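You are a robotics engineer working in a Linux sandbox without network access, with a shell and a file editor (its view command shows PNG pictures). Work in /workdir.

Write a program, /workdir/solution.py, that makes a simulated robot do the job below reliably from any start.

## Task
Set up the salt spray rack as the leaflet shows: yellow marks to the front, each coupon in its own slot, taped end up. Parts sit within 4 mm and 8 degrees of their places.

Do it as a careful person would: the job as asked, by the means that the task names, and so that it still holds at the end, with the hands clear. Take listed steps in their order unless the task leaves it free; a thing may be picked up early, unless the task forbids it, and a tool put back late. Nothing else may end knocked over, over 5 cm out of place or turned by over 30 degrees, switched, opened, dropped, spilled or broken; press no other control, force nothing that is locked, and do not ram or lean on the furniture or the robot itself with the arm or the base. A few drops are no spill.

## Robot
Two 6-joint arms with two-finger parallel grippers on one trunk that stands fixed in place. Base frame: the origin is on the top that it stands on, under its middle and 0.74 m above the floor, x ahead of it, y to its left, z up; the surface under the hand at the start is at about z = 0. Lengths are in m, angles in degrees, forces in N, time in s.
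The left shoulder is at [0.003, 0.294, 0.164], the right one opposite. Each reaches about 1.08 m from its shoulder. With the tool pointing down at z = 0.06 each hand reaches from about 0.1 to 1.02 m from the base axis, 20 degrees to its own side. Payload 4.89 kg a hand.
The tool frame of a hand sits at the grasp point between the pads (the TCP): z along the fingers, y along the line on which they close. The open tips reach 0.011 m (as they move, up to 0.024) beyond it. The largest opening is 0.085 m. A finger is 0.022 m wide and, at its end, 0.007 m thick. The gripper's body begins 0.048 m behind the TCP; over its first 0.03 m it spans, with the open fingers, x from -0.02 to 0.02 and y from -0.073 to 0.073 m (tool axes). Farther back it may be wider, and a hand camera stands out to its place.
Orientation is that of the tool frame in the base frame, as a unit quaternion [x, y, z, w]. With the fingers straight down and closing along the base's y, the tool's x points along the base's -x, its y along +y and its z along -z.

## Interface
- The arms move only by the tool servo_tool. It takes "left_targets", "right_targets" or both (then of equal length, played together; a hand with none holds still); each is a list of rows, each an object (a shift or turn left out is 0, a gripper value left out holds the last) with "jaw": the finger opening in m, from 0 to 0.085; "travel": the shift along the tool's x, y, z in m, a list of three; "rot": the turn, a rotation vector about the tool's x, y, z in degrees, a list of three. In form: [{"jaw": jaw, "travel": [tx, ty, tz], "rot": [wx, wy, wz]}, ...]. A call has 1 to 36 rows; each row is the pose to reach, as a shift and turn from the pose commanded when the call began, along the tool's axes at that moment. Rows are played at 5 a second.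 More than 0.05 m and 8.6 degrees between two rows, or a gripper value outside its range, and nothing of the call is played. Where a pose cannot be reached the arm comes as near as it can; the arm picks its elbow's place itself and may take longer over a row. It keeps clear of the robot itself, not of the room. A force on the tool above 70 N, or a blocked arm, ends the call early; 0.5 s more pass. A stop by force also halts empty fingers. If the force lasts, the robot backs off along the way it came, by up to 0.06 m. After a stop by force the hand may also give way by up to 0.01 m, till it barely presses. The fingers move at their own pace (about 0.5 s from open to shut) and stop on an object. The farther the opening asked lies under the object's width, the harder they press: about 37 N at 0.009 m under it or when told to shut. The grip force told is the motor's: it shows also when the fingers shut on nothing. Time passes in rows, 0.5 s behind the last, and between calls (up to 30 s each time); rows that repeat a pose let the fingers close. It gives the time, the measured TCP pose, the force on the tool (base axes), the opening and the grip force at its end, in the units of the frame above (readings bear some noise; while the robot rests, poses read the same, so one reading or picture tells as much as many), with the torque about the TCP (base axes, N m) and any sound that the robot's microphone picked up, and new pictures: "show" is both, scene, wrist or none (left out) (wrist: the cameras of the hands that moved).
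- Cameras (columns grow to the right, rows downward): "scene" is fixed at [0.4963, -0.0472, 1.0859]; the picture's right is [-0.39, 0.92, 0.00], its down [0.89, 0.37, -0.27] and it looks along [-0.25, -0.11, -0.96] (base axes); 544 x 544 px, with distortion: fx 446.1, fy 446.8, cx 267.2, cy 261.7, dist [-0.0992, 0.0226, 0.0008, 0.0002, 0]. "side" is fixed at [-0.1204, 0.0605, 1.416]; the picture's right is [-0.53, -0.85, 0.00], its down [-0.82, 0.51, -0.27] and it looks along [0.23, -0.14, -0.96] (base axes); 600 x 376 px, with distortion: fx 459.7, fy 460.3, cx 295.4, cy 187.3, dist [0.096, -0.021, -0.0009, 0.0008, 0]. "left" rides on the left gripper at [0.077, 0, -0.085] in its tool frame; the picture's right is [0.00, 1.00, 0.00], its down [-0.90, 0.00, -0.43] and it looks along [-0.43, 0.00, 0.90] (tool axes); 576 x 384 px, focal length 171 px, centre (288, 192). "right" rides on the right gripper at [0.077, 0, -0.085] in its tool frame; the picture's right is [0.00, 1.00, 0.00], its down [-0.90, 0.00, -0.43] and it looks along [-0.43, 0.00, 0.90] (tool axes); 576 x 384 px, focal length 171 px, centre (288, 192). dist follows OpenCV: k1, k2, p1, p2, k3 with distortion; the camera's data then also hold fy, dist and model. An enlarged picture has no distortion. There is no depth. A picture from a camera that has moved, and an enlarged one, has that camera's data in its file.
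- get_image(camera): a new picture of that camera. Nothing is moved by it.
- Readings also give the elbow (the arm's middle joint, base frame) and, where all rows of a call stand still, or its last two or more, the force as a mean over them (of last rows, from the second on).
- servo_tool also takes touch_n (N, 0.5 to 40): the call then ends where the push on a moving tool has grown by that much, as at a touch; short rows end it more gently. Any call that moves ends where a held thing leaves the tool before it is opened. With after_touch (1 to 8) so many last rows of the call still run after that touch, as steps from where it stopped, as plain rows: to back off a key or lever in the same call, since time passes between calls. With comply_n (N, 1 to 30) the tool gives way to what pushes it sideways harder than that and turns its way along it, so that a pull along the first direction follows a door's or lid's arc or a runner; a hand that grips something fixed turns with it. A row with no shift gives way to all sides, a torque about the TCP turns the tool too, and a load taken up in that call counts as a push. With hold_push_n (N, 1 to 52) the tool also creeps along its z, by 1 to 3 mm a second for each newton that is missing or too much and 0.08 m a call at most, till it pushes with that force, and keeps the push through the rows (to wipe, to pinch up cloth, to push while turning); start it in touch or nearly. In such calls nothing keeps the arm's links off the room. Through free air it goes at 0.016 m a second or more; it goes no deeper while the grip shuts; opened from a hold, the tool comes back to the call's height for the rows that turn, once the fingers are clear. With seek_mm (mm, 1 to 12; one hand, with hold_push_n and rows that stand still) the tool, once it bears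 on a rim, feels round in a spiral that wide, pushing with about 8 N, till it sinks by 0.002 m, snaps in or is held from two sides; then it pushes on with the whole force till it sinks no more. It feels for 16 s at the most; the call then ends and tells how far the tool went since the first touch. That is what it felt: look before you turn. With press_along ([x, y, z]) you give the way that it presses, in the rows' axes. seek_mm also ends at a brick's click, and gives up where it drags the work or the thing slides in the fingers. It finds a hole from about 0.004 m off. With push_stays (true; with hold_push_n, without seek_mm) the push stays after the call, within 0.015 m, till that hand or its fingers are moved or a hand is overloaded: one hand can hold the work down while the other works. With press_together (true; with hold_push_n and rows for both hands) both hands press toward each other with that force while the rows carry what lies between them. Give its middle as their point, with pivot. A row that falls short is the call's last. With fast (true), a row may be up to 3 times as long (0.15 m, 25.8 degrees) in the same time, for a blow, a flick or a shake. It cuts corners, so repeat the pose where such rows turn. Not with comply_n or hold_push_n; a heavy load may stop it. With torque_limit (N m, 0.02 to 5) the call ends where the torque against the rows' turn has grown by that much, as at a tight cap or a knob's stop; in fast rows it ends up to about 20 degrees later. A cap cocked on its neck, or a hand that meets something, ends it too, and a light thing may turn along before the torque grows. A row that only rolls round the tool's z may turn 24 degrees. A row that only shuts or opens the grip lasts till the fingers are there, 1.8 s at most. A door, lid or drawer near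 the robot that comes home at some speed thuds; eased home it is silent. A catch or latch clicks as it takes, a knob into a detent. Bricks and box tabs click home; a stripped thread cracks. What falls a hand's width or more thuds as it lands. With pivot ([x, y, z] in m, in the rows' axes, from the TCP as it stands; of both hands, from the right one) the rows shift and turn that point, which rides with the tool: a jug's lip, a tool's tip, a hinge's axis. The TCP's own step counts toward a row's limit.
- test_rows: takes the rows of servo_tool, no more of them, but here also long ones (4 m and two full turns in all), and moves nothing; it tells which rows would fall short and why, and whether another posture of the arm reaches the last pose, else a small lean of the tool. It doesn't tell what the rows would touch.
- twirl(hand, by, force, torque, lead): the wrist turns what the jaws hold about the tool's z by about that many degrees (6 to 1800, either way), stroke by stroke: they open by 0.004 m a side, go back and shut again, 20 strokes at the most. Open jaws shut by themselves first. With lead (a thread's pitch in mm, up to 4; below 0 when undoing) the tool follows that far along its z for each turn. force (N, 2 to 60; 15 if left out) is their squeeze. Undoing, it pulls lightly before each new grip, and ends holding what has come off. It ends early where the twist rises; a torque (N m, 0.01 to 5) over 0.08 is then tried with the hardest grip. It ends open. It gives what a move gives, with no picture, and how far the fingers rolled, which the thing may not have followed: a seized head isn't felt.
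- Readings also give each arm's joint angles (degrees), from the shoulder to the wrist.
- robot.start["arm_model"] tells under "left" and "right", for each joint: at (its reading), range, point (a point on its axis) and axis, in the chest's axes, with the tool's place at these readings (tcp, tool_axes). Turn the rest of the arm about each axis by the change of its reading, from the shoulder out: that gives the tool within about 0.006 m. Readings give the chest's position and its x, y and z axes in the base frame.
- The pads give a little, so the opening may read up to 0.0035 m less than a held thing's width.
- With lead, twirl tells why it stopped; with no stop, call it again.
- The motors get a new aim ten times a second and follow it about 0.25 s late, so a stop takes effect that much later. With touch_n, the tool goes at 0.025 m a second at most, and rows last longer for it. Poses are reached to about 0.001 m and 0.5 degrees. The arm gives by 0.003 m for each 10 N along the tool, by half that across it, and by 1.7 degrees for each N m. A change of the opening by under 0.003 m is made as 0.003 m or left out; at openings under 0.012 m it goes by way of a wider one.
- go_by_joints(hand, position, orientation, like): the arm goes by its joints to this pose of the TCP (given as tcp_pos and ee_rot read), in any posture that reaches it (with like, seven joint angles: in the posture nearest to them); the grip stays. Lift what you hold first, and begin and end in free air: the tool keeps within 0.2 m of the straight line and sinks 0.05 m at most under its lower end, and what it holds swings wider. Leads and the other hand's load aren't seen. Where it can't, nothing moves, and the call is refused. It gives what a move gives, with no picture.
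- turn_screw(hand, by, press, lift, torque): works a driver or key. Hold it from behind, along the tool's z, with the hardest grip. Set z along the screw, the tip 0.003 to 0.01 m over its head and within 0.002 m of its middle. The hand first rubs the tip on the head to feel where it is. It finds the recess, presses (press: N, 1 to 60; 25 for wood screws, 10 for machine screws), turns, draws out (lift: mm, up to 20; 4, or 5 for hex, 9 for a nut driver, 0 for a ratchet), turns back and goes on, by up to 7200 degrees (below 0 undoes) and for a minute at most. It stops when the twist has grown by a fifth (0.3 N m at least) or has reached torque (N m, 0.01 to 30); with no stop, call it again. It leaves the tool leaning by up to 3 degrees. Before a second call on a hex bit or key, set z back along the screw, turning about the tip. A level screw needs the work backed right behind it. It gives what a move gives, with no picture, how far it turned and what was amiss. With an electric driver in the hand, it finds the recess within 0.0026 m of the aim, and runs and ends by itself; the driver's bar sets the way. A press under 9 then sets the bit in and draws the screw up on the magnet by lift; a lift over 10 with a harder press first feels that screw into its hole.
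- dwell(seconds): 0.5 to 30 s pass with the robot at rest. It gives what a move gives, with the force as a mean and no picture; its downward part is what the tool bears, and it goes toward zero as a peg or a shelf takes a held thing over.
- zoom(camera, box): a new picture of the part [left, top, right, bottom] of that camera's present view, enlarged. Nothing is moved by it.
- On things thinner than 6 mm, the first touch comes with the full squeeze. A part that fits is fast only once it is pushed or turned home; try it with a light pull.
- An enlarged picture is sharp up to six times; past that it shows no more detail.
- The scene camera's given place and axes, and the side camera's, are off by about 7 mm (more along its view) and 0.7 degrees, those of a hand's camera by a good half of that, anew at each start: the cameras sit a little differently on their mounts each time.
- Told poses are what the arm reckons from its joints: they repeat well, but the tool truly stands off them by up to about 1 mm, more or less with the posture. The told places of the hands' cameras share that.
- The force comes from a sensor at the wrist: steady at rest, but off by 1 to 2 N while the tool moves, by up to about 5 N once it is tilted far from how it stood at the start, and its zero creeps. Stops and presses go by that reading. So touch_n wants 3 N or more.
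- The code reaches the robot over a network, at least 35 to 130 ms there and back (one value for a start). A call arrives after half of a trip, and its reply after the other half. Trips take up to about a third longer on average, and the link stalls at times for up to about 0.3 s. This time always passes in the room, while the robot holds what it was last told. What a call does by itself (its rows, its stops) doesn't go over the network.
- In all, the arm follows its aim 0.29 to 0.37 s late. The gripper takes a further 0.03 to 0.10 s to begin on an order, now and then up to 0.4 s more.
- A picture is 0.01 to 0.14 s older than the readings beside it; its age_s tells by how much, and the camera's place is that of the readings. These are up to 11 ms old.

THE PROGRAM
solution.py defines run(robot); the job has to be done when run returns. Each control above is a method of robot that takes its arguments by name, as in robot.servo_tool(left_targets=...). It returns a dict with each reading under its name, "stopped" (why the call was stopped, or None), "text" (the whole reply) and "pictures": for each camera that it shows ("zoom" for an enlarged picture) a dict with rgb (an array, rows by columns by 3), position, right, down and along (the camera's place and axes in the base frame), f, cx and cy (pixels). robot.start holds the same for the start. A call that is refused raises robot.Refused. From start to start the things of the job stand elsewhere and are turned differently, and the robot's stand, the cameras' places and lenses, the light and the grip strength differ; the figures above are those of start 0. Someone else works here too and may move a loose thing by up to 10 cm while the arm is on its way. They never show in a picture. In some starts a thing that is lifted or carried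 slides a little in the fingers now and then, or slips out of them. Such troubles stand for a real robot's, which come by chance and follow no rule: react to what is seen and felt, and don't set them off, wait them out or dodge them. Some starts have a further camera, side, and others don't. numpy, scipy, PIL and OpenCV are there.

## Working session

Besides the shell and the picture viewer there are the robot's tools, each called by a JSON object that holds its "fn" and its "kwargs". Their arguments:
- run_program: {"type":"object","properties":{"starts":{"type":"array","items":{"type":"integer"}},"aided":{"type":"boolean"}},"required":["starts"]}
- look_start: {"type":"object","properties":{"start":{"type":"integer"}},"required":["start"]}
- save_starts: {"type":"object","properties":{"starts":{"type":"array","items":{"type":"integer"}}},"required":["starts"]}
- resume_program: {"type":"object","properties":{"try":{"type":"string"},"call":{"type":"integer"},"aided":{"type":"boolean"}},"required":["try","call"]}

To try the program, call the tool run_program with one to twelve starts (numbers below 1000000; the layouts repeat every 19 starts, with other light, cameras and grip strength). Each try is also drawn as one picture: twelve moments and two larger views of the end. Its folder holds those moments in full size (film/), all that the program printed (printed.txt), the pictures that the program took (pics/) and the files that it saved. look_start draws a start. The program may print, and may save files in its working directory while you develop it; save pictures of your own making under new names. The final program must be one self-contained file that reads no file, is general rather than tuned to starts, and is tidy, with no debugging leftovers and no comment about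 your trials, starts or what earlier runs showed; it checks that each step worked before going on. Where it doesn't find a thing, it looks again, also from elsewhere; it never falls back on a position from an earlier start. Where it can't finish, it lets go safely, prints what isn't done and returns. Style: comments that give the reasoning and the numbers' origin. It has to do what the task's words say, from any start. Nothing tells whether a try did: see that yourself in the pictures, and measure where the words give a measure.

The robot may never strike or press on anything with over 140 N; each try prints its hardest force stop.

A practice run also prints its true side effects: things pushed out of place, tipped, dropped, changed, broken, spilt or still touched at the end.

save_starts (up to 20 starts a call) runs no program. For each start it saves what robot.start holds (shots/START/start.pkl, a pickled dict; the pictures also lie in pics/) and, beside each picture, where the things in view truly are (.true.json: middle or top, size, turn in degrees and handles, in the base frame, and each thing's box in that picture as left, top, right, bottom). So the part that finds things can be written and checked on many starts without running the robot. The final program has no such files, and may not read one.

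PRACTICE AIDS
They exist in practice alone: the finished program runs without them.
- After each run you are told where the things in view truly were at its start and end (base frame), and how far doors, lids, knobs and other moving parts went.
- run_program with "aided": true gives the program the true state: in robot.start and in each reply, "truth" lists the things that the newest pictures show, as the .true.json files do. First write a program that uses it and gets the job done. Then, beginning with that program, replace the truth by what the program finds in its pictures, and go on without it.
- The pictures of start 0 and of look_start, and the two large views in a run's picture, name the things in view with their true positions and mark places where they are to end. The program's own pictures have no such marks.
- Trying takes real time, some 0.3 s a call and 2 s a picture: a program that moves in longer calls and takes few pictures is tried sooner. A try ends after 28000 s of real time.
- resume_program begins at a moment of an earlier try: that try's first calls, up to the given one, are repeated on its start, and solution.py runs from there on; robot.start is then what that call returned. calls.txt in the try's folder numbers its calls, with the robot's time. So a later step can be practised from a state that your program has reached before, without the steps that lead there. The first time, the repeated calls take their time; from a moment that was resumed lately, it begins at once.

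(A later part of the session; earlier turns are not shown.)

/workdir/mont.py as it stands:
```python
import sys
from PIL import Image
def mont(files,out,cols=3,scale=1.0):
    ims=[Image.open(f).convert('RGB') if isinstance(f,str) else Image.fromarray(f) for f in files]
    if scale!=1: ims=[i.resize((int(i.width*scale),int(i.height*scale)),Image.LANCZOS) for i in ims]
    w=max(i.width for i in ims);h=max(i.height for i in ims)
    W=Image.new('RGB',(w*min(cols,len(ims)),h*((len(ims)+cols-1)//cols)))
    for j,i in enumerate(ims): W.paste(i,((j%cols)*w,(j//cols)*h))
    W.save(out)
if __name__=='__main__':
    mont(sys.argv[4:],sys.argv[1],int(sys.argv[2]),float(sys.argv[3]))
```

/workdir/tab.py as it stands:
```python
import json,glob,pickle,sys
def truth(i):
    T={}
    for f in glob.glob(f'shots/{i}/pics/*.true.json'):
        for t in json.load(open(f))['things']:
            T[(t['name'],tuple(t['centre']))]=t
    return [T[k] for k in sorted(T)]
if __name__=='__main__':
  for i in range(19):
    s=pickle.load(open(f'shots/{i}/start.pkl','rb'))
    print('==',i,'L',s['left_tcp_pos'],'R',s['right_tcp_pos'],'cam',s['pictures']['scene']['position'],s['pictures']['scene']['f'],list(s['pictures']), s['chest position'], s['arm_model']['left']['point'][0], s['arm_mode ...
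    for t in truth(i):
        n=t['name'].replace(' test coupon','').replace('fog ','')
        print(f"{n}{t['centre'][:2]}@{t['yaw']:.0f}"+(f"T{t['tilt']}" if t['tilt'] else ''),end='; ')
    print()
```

View /workdir/v/a.png

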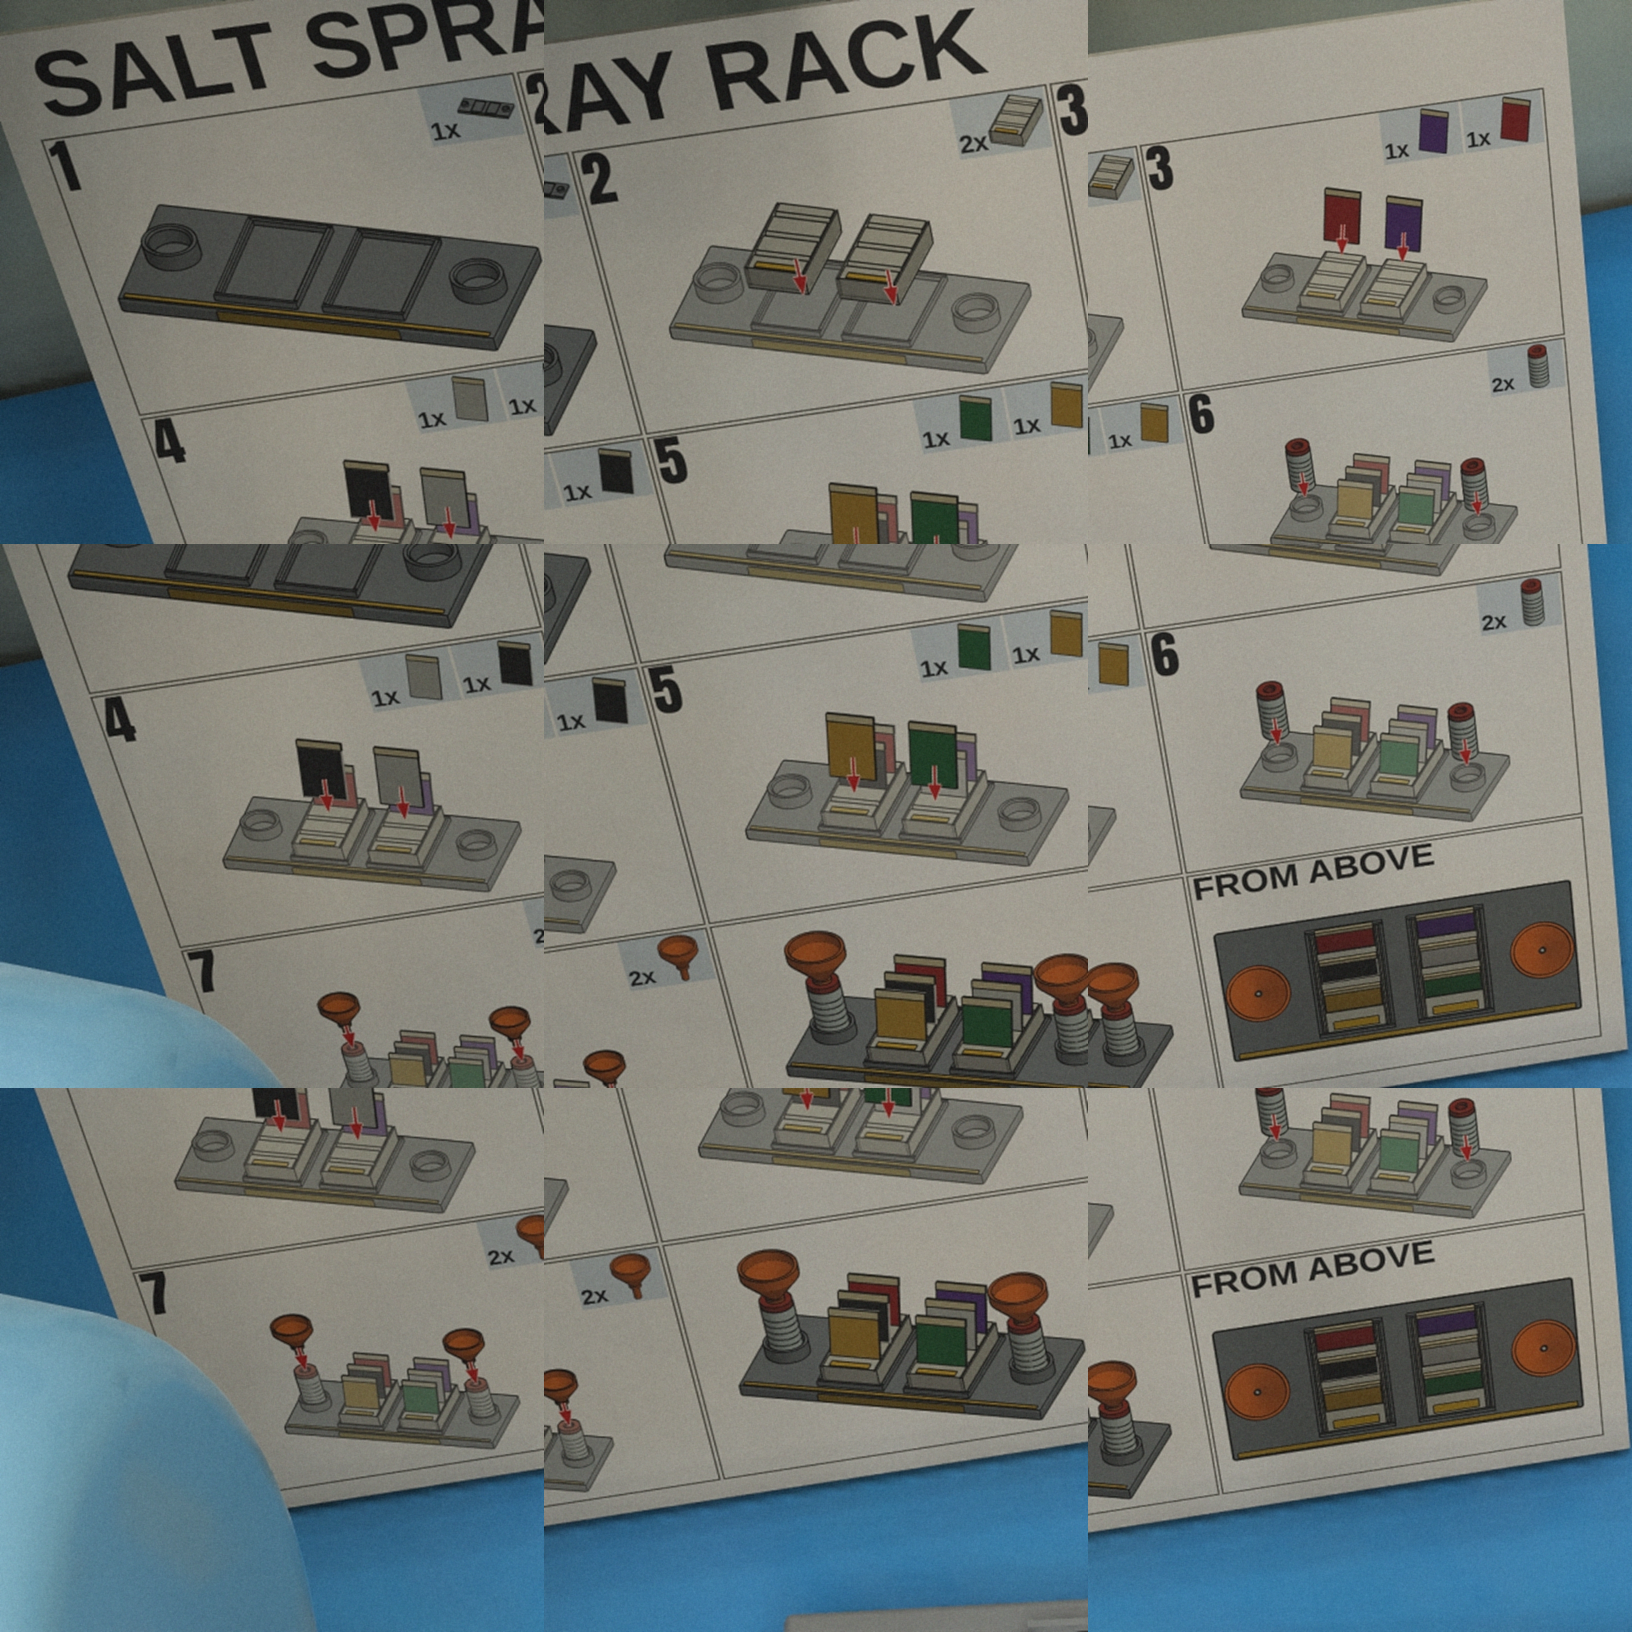

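View /workdir/v/b.png

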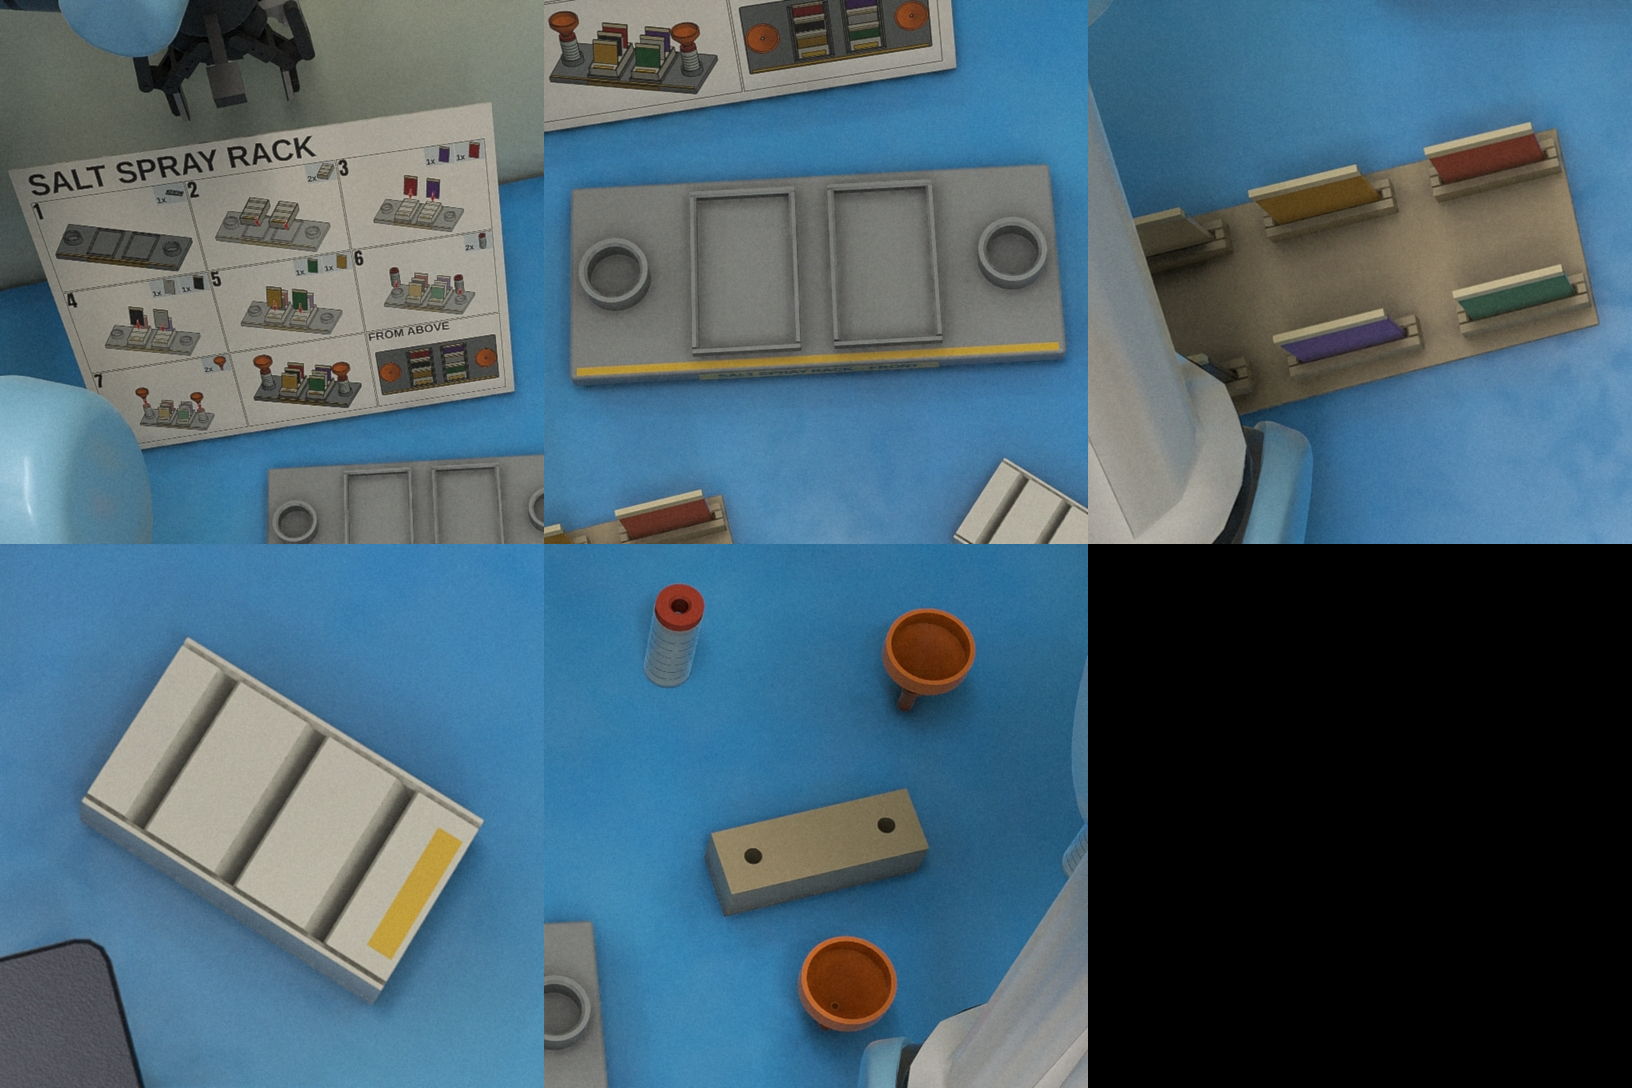

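View /workdir/runs/002_start2/film.png

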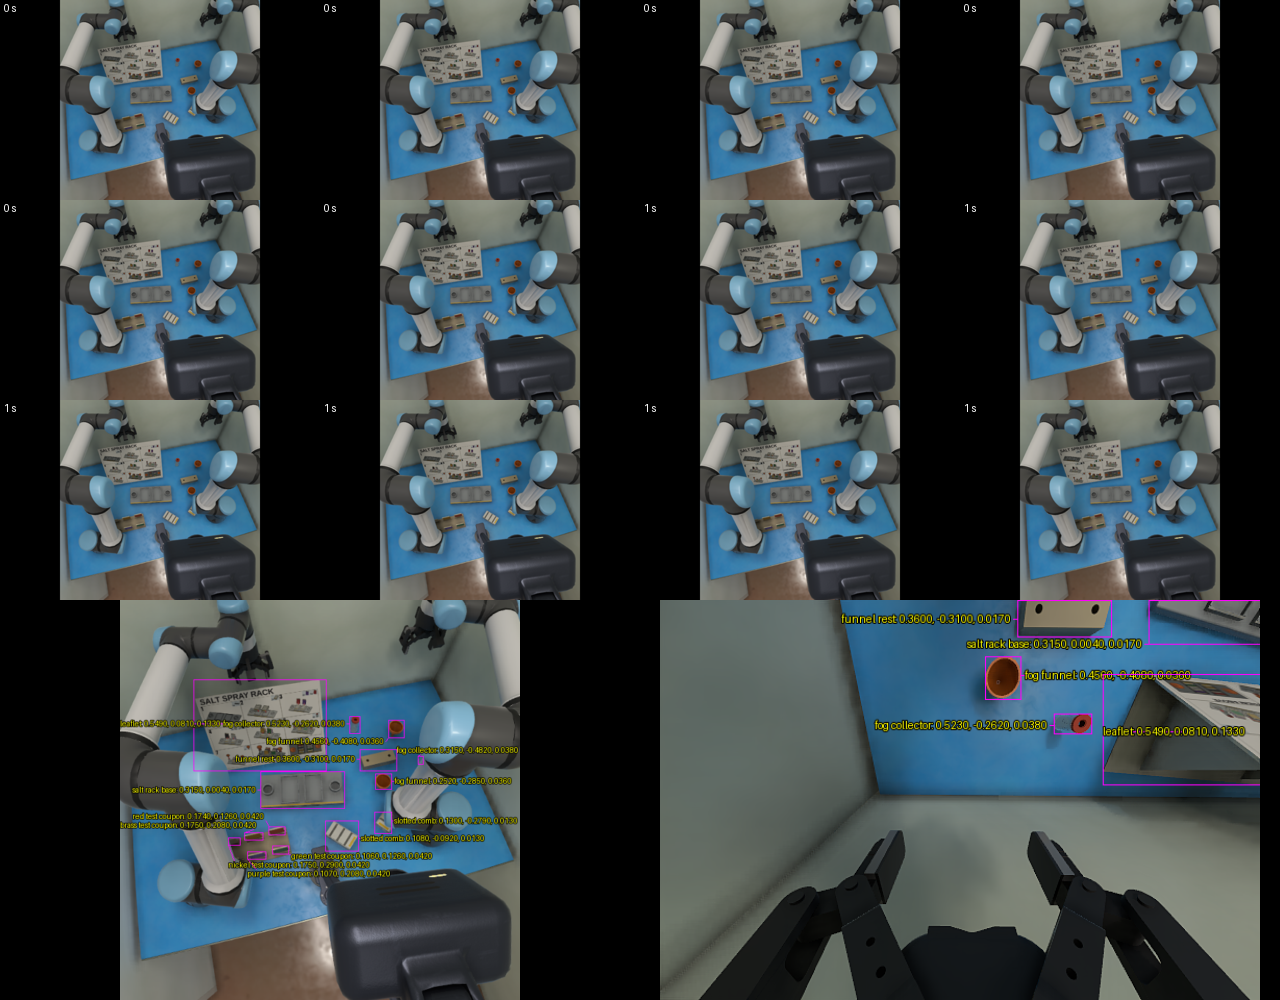

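```bash
cd /workdir; cat > chk.py <<'E'
import pickle,numpy as np,cv2
from scipy.spatial.transform import Rotation as Ro
from tab import truth
for i in range(19):
    s=pickle.load(open(f'shots/{i}/start.pkl','rb'))
    out=[]
    for h in('left','right'):
        p=s['pictures'][h];R=Ro.from_quat(s[h+'_ee_rot']).as_matrix()
        out.append((np.round(R.T@(p['position']-s[h+'_tcp_pos']),4).tolist(),np.round(R.T@p['along'],3).tolist(),p['f'],p['cx'],p['cy'],p['rgb'].shape[:2],p.get('dist')))
    p=s['pictures']['side']
    print(i,out[0],out[1][2], p['position'],p['f'],p['rgb'].shape)
for t in truth(1): print(t['name'],t['size'],t['foot_top_z'],t['centre'],t['yaw'],[k for k in t if k not in('name','size','foot_top_z','centre','yaw','tilt','box')])
E
python3 chk.py; python3 mont.py v/a.png 3 0.9 shots/{1,3,5,7,9,11,13,15,17}/pics/000_right.png
```

```text
0 ([0.0774, 0.0009, -0.0839], [-0.431, -0.0, 0.902], 170.7, 288.0, 192.0, (384, 576), None) 170.7 [-0.1204  0.0605  1.416 ] 459.7 (376, 600, 3)
1 ([0.0765, -0.0006, -0.0838], [-0.43, -0.001, 0.903], 170.7, 288.0, 192.0, (384, 576), None) 170.7 [0.4952 0.6668 1.3819] 487.6 (376, 600, 3)
2 ([0.0771, -0.0005, -0.0841], [-0.433, 0.0, 0.902], 170.7, 288.0, 192.0, (384, 576), None) 170.7 [ 0.5177 -0.3535  1.0793] 301.5 (376, 600, 3)
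3 ([0.0762, -0.0004, -0.0843], [-0.43, 0.001, 0.903], 170.7, 288.0, 192.0, (384, 576), None) 170.7 [0.1373 0.147  1.1632] 389.7 (376, 600, 3)
4 ([0.0759, -0.0003, -0.0843], [-0.428, -0.001, 0.904], 170.7, 288.0, 192.0, (384, 576), None) 170.7 [0.5883 0.1794 1.2014] 417.0 (376, 600, 3)
5 ([0.0766, -0.0006, -0.0837], [-0.431, -0.002, 0.903], 170.7, 288.0, 192.0, (384, 576), None) 170.7 [0.3399 0.2066 1.2354] 270.3 (376, 600, 3)
6 ([0.0765, 0.0003, -0.0842], [-0.43, -0.002, 0.903], 170.7, 288.0, 192.0, (384, 576), None) 170.7 [-0.2656 -0.503   1.2445] 455.4 (376, 600, 3)
7 ([0.077, 0.0008, -0.0841], [-0.428, 0.001, 0.904], 170.7, 288.0, 192.0, (384, 576), None) 170.7 [0.0784 0.3496 0.9399] 410.0 (376, 600, 3)
8 ([0.0763, 0.0009, -0.0841], [-0.43, -0.0, 0.903], 170.7, 288.0, 192.0, (384, 576), None) 170.7 [0.1825 0.2382 1.1858] 281.7 (376, 600, 3)
9 ([0.0761, 0.0006, -0.0842], [-0.43, 0.0, 0.903], 170.7, 288.0, 192.0, (384, 576), None) 170.7 [ 0.5295 -0.3172  1.4129] 493.3 (376, 600, 3)
10 ([0.0776, -0.0005, -0.0842], [-0.431, -0.0, 0.902], 170.7, 288.0, 192.0, (384, 576), None) 170.7 [-0.3547  0.585   0.5615] 493.3 (376, 600, 3)
11 ([0.0767, 0.0006, -0.0844], [-0.429, 0.0, 0.903], 170.7, 288.0, 192.0, (384, 576), None) 170.7 [ 0.5929 -0.5017  1.4012] 423.6 (376, 600, 3)
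12 ([0.0778, -0.0004, -0.0839], [-0.431, 0.0, 0.902], 170.7, 288.0, 192.0, (384, 576), None) 170.7 [0.5539 0.3021 1.0771] 458.6 (376, 600, 3)
13 ([0.0776, 0.0002, -0.0839], [-0.431, 0.002, 0.902], 170.7, 288.0, 192.0, (384, 576), None) 170.7 [0.5833 0.0865 1.4462] 493.3 (376, 600, 3)
14 ([0.0777, 0.0003, -0.0841], [-0.432, 0.001, 0.902], 170.7, 288.0, 192.0, (384, 576), None) 170.7 [0.2808 0.2788 1.1577] 339.6 (376, 600, 3)
15 ([0.0765, 0.0005, -0.0842], [-0.43, -0.0, 0.903], 170.7, 288.0, 192.0, (384, 576), None) 170.7 [ 0.147  -0.4364  1.4114] 406.5 (376, 600, 3)
16 ([0.0779, 0.0001, -0.0841], [-0.431, -0.002, 0.902], 170.7, 288.0, 192.0, (384, 576), None) 170.7 [0.5416 0.4702 0.8622] 493.3 (376, 600, 3)
17 ([0.0766, 0.0005, -0.0842], [-0.43, 0.0, 0.903], 170.7, 288.0, 192.0, (384, 576), None) 170.7 [0.5533 0.0586 1.4201] 493.3 (376, 600, 3)
18 ([0.0768, -0.0005, -0.0843], [-0.43, -0.001, 0.903], 170.7, 288.0, 192.0, (384, 576), None) 170.7 [0.5128 0.1798 1.4995] 493.3 (376, 600, 3)
black test coupon [0.05, 0.003, 0.075] [0.004, 0.079] [0.295, 0.576, 0.042] -92.0 []
brass test coupon [0.05, 0.003, 0.075] [0.004, 0.079] [0.36, 0.491, 0.042] -92.0 []
coupon stand [0.23, 0.1, 0.02] [0.0, 0.02] [0.326, 0.492, 0.01] -92.0 []
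fog collector [0.032, 0.032, 0.075] [0.0, 0.075] [0.127, -0.172, 0.038] 166.0 []
fog collector [0.032, 0.032, 0.075] [0.0, 0.075] [0.594, -0.08, 0.038] 175.0 []
fog funnel [0.056, 0.055, 0.072] [0.0, 0.072] [0.195, -0.283, 0.036] 76.0 []
fog funnel [0.056, 0.055, 0.072] [0.0, 0.072] [0.287, 0.005, 0.036] 89.0 []
funnel rest [0.13, 0.044, 0.034] [0.0, 0.034] [0.41, -0.16, 0.017] -90.0 []
green test coupon [0.05, 0.003, 0.075] [0.004, 0.079] [0.288, 0.412, 0.042] -92.0 []
leaflet [0.42, 0.193, 0.265] [0.0, 0.265] [0.566, 0.255, 0.133] -95.0 []
nickel test coupon [0.05, 0.003, 0.075] [0.004, 0.079] [0.363, 0.573, 0.042] -92.0 []
purple test coupon [0.05, 0.003, 0.075] [0.004, 0.079] [0.292, 0.494, 0.042] -92.0 []
red test coupon [0.05, 0.003, 0.075] [0.004, 0.079] [0.356, 0.409, 0.042] -92.0 []
salt rack base [0.31, 0.13, 0.034] [0.0, 0.034] [0.21, 0.181, 0.017] 165.0 []
slotted comb [0.058, 0.1, 0.026] [0.0, 0.026] [0.164, -0.036, 0.013] 50.0 []
slotted comb [0.058, 0.1, 0.026] [0.0, 0.026] [0.448, -0.018, 0.013] -99.0 []
```

View /workdir/v/a.png

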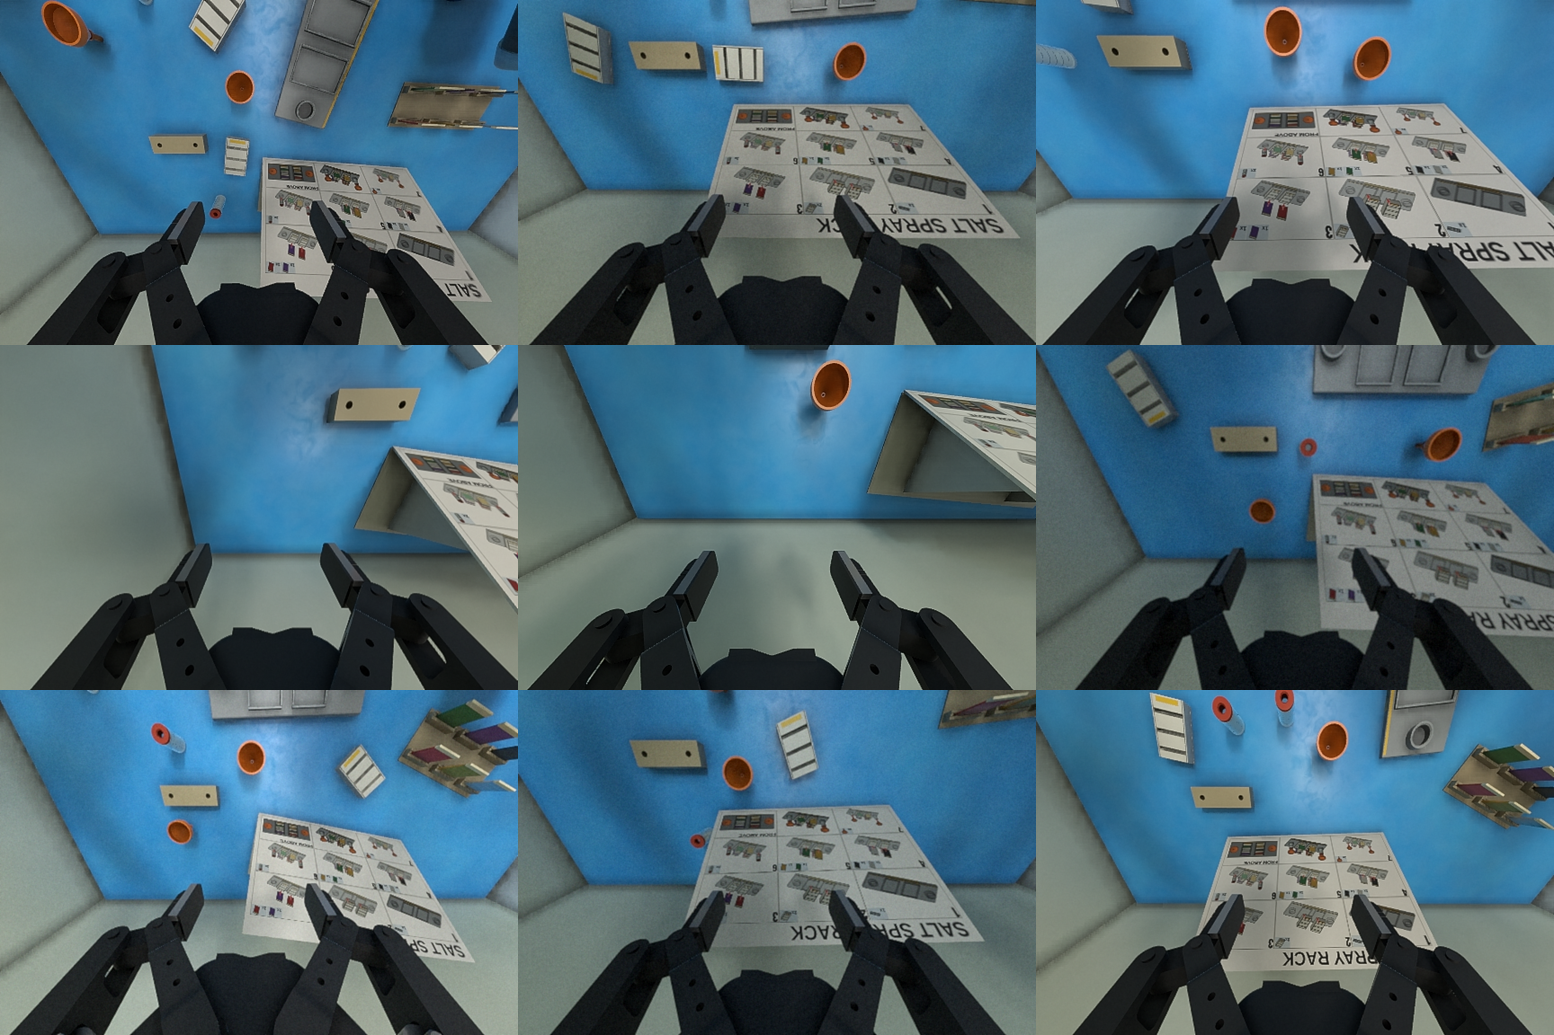

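```bash
mkdir -p /workdir/src; cd /workdir; cat > chk2.py <<'E'
import pickle,numpy as np
from scipy.spatial.transform import Rotation as Ro
np.set_printoptions(precision=4,suppress=True)
for i in range(0,19,3):
    s=pickle.load(open(f'shots/{i}/start.pkl','rb'))
    for h in('left','right'):
        m=s['arm_model'][h]; P=np.array(m['point']);A=np.array(m['axis']);q=np.array(m['at'])
        # bring back to zero
        T=np.eye(4);pts=[];ax=[]
        for j in range(7):
            p=T[:3,:3]@P[j]+T[:3,3];a=T[:3,:3]@A[j];pts.append(p);ax.append(a)
            if j==2: continue
            tgt={4:90,5:90}.get(j,0)
            R=Ro.from_rotvec(a/np.linalg.norm(a)*np.radians(tgt-q[j])).as_matrix();M=np.eye(4);M[:3,:3]=R;M[:3,3]=p-R@p;T=M@T
        if i<4: print(h,np.hstack([pts,ax]))
        print(h,T[:3,:3]@m['tcp']+T[:3,3],(T[:3,:3]@np.array(m['tool_axes']).T).ravel(), np.array(m['tcp'])+s['chest position']-s[h+'_tcp_pos'])
E
python3 chk2.py; python3 mont.py v/a.png 3 0.9 shots/{10,2,6,7,16,12,3,0,11}/pics/000_side.png
```

```text
left [[ 0.06    0.42    0.      0.      0.     -1.    ]
 [ 0.06    0.282   0.     -0.      1.      0.    ]
 [ 0.06    0.282   0.      0.      0.      0.    ]
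 [ 0.0599  0.413   0.425  -0.      1.      0.    ]
 [ 0.0599  0.413   0.8171  0.     -1.     -0.    ]
 [ 0.0599  0.286   0.817  -0.0001 -0.      1.0001]
 [ 0.1599  0.286   0.917  -1.     -0.     -0.0001]]
left [0.3019 0.286  0.9171] [ 0.0001 -0.      1.     -0.0001  1.      0.     -1.     -0.0001  0.0001] [ 0.     -0.0001  0.0002]
right [[ 0.06   -0.42    0.      0.      0.      1.    ]
 [ 0.06   -0.282   0.      0.0001  1.      0.    ]
 [ 0.06   -0.282   0.      0.      0.      0.    ]
 [ 0.06   -0.413   0.425   0.0001  1.     -0.    ]
 [ 0.0599 -0.413   0.8171 -0.0001 -1.      0.    ]
 [ 0.06   -0.286   0.817   0.0001 -0.     -1.    ]
 [ 0.1599 -0.286   0.9171  1.     -0.0002  0.0002]]
right [ 0.302  -0.286   0.9171] [ 0.0002  0.0002  1.      0.0001  1.     -0.0002 -1.      0.0001  0.0002] [-0.0001  0.0001  0.0002]
left [[ 0.06    0.42    0.      0.      0.     -1.    ]
 [ 0.06    0.282   0.      0.      1.      0.    ]
 [ 0.06    0.282   0.      0.      0.      0.    ]
 [ 0.06    0.413   0.4251  0.      1.     -0.    ]
 [ 0.06    0.4131  0.817  -0.     -1.     -0.    ]
 [ 0.06    0.286   0.817  -0.0002  0.      1.    ]
 [ 0.16    0.286   0.917  -1.      0.     -0.0002]]
left [0.3021 0.286  0.9171] [ 0.0002  0.      1.      0.      1.     -0.     -1.      0.      0.0002] [-0.0002  0.      0.0001]
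right [[ 0.06   -0.42    0.      0.      0.      1.    ]
 [ 0.06   -0.282   0.     -0.0001  1.      0.    ]
 [ 0.06   -0.282   0.      0.      0.      0.    ]
 [ 0.06   -0.413   0.425  -0.0001  1.     -0.    ]
 [ 0.06   -0.413   0.8171  0.0001 -1.     -0.    ]
 [ 0.06   -0.286   0.817  -0.     -0.     -1.    ]
 [ 0.16   -0.286   0.917   1.      0.0001  0.    ]]
right [ 0.3021 -0.286   0.917 ] [ 0.     -0.0001  1.      0.0001  1.      0.0001 -1.      0.0001  0.    ] [-0.0002 -0.0001  0.0002]
left [0.3022 0.2861 0.9169] [-0.0002 -0.0001  1.     -0.0001  1.      0.0001 -1.     -0.0001 -0.0002] [-0.0001  0.      0.0001]
right [ 0.302  -0.286   0.9171] [-0. -0.  1. -0.  1.  0. -1. -0.  0.] [ 0.     -0.0003 -0.0001]
left [0.302  0.286  0.9171] [ 0.     -0.0001  1.      0.0001  1.      0.0001 -1.      0.0001  0.    ] [-0.0001 -0.0002  0.0002]
right [ 0.302 -0.286  0.917] [ 0.     -0.0001  1.     -0.0001  1.      0.0001 -1.     -0.0001  0.    ] [-0.0003  0.      0.    ]
left [0.302 0.286 0.917] [ 0.0001 -0.0001  1.      0.      1.      0.0001 -1.      0.      0.0001] [-0.0001  0.0001 -0.0001]
right [ 0.302  -0.286   0.9171] [ 0.0001 -0.      1.      0.0001  1.      0.     -1.      0.0001  0.0001] [-0.0001  0.      0.0001]
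left [0.302  0.286  0.9171] [ 0.     -0.      1.     -0.0001  1.      0.     -1.     -0.0001  0.    ] [0.0002 0.     0.0002]
right [ 0.302  -0.286   0.9171] [ 0.0001 -0.0001  1.      0.0001  1.      0.0001 -1.      0.0001  0.0001] [0.0001 0.     0.0001]
left [0.3021 0.286  0.917 ] [ 0.0001  0.0001  1.      0.      1.     -0.0001 -1.      0.      0.0001] [ 0.     -0.0001  0.0001]
right [ 0.3019 -0.286   0.917 ] [ 0.     -0.      1.     -0.0001  1.      0.     -1.     -0.0001  0.    ] [0. 0. 0.]
```

View /workdir/v/a.png

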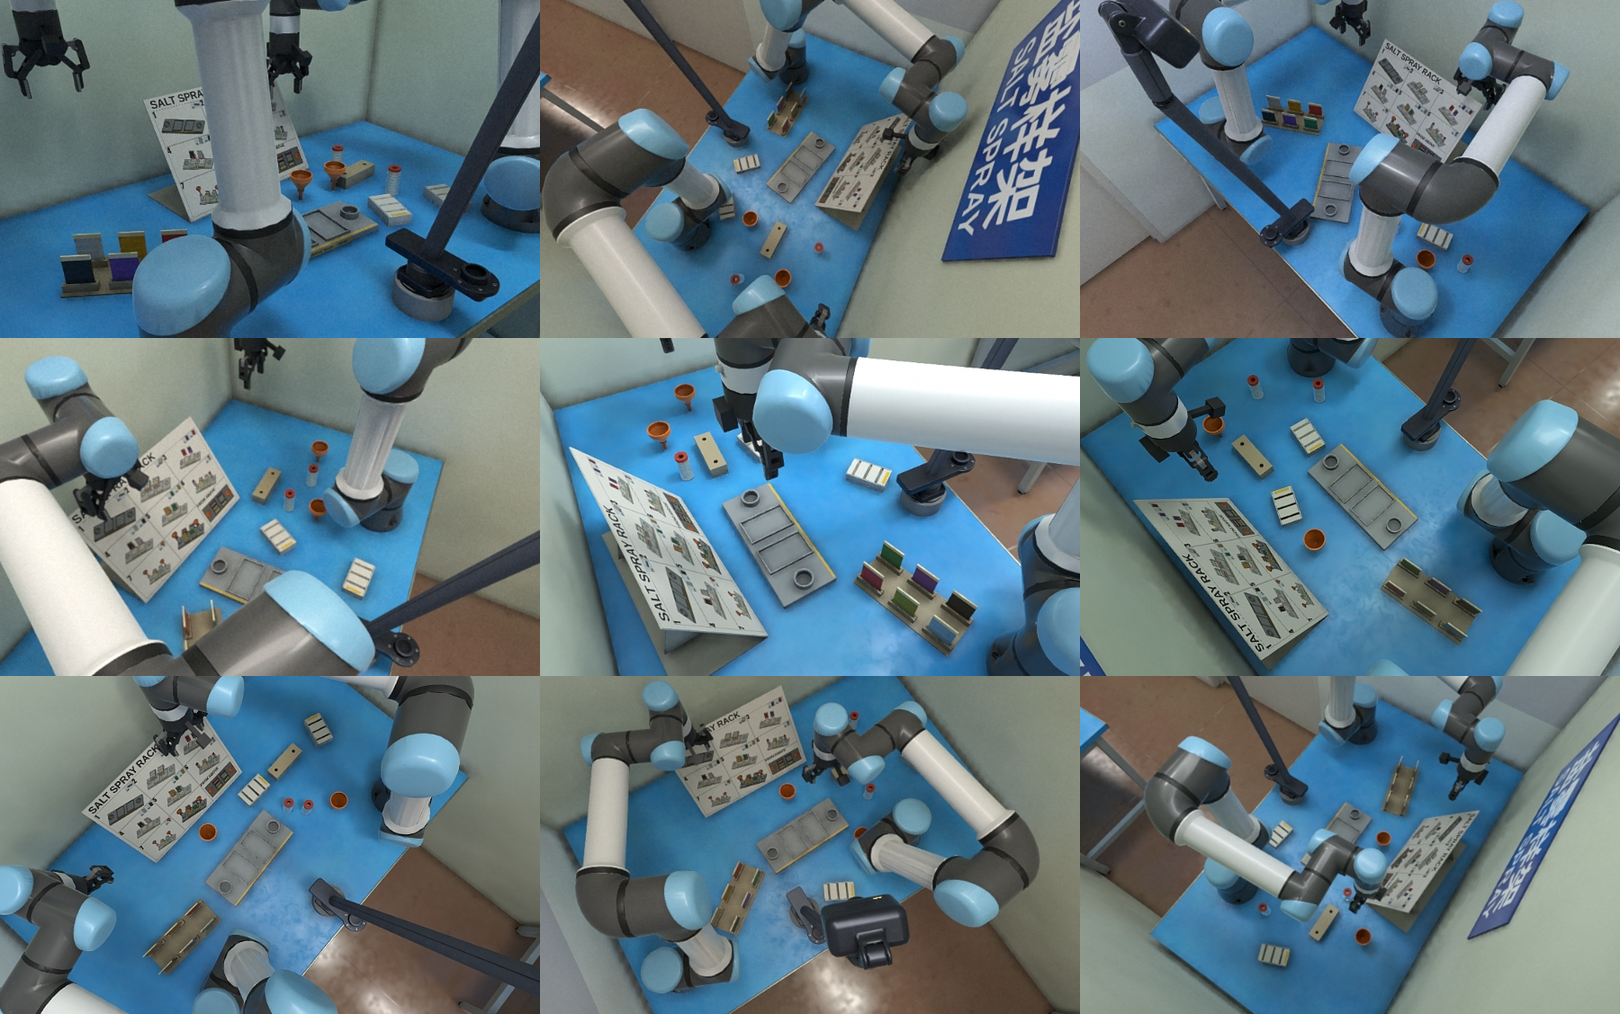

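```bash
cd /workdir; cat > dev.py <<'E'
import pickle,numpy as np,cv2,json,glob
from PIL import Image
from scipy.spatial.transform import Rotation as Ro
from mont import mont
from tab import truth
np.set_printoptions(precision=4,suppress=True,linewidth=160)
def start(i): return pickle.load(open(f'/workdir/shots/{i}/start.pkl','rb'))
def proj(p,X):
    X=np.asarray(X,float);d=X-p['position']
    z=d@p['along'];x=d@p['right']/z;y=d@p['down']/z
    if p.get('dist') is not None:
        k1,k2,p1,p2,k3=p['dist'];r=x*x+y*y;g=1+r*(k1+r*(k2+r*k3))
        x,y=x*g+2*p1*x*y+p2*(r+2*x*x),y*g+p1*(r+2*y*y)+2*p2*x*y
    return np.stack([p['cx']+p['f']*x,p['cy']+p.get('fy',p['f'])*y],-1),z
def ortho(p,z=0,x0=-0.25,x1=0.9,y0=-1.0,y1=1.0,res=0.002):
    xs=np.arange(x1,x0,-res);ys=np.arange(y1,y0,-res)
    X=np.stack(np.broadcast_arrays(xs[:,None],ys[None],z),-1)
    uv,d=proj(p,X);uv[d<0.01]=-9
    return cv2.remap(p['rgb'],uv[...,0].astype('f')-.5,uv[...,1].astype('f')-.5,cv2.INTER_LINEAR)
def loadpic(f):
    p=json.load(open(f.replace('.png','.json')));p={k:(np.array(v) if isinstance(v,list) else v) for k,v in p.items()};p['rgb']=np.array(Image.open(f).convert('RGB'));return p
E
python3 - <<'E'
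from dev import *
ims=[]
for i,c in((0,'scene'),(1,'scene'),(3,'scene'),(11,'side'),(7,'scene'),(14,'scene')):
    s=start(i);im=ortho(s['pictures'][c],res=0.0025).copy()
    for x in np.arange(-.2,.9,.1):
        r=int((0.9-x)/.0025);cv2.line(im,(0,r),(800,r),(255,255,0) if abs(x)<1e-6 else (0,0,0),1);cv2.putText(im,f'{x:.1f}',(0,r),0,.4,(255,255,255))
    for y in np.arange(-.9,1,.1):
        r=int((1-y)/.0025);cv2.line(im,(r,0),(r,800),(255,255,0) if abs(y)<1e-6 else (0,0,0),1);cv2.putText(im,f'{y:.1f}',(r,12),0,.4,(255,255,255))
    ims.append(im)
mont(ims,'v/a.png',2)
E
```

```text
(no output)
```

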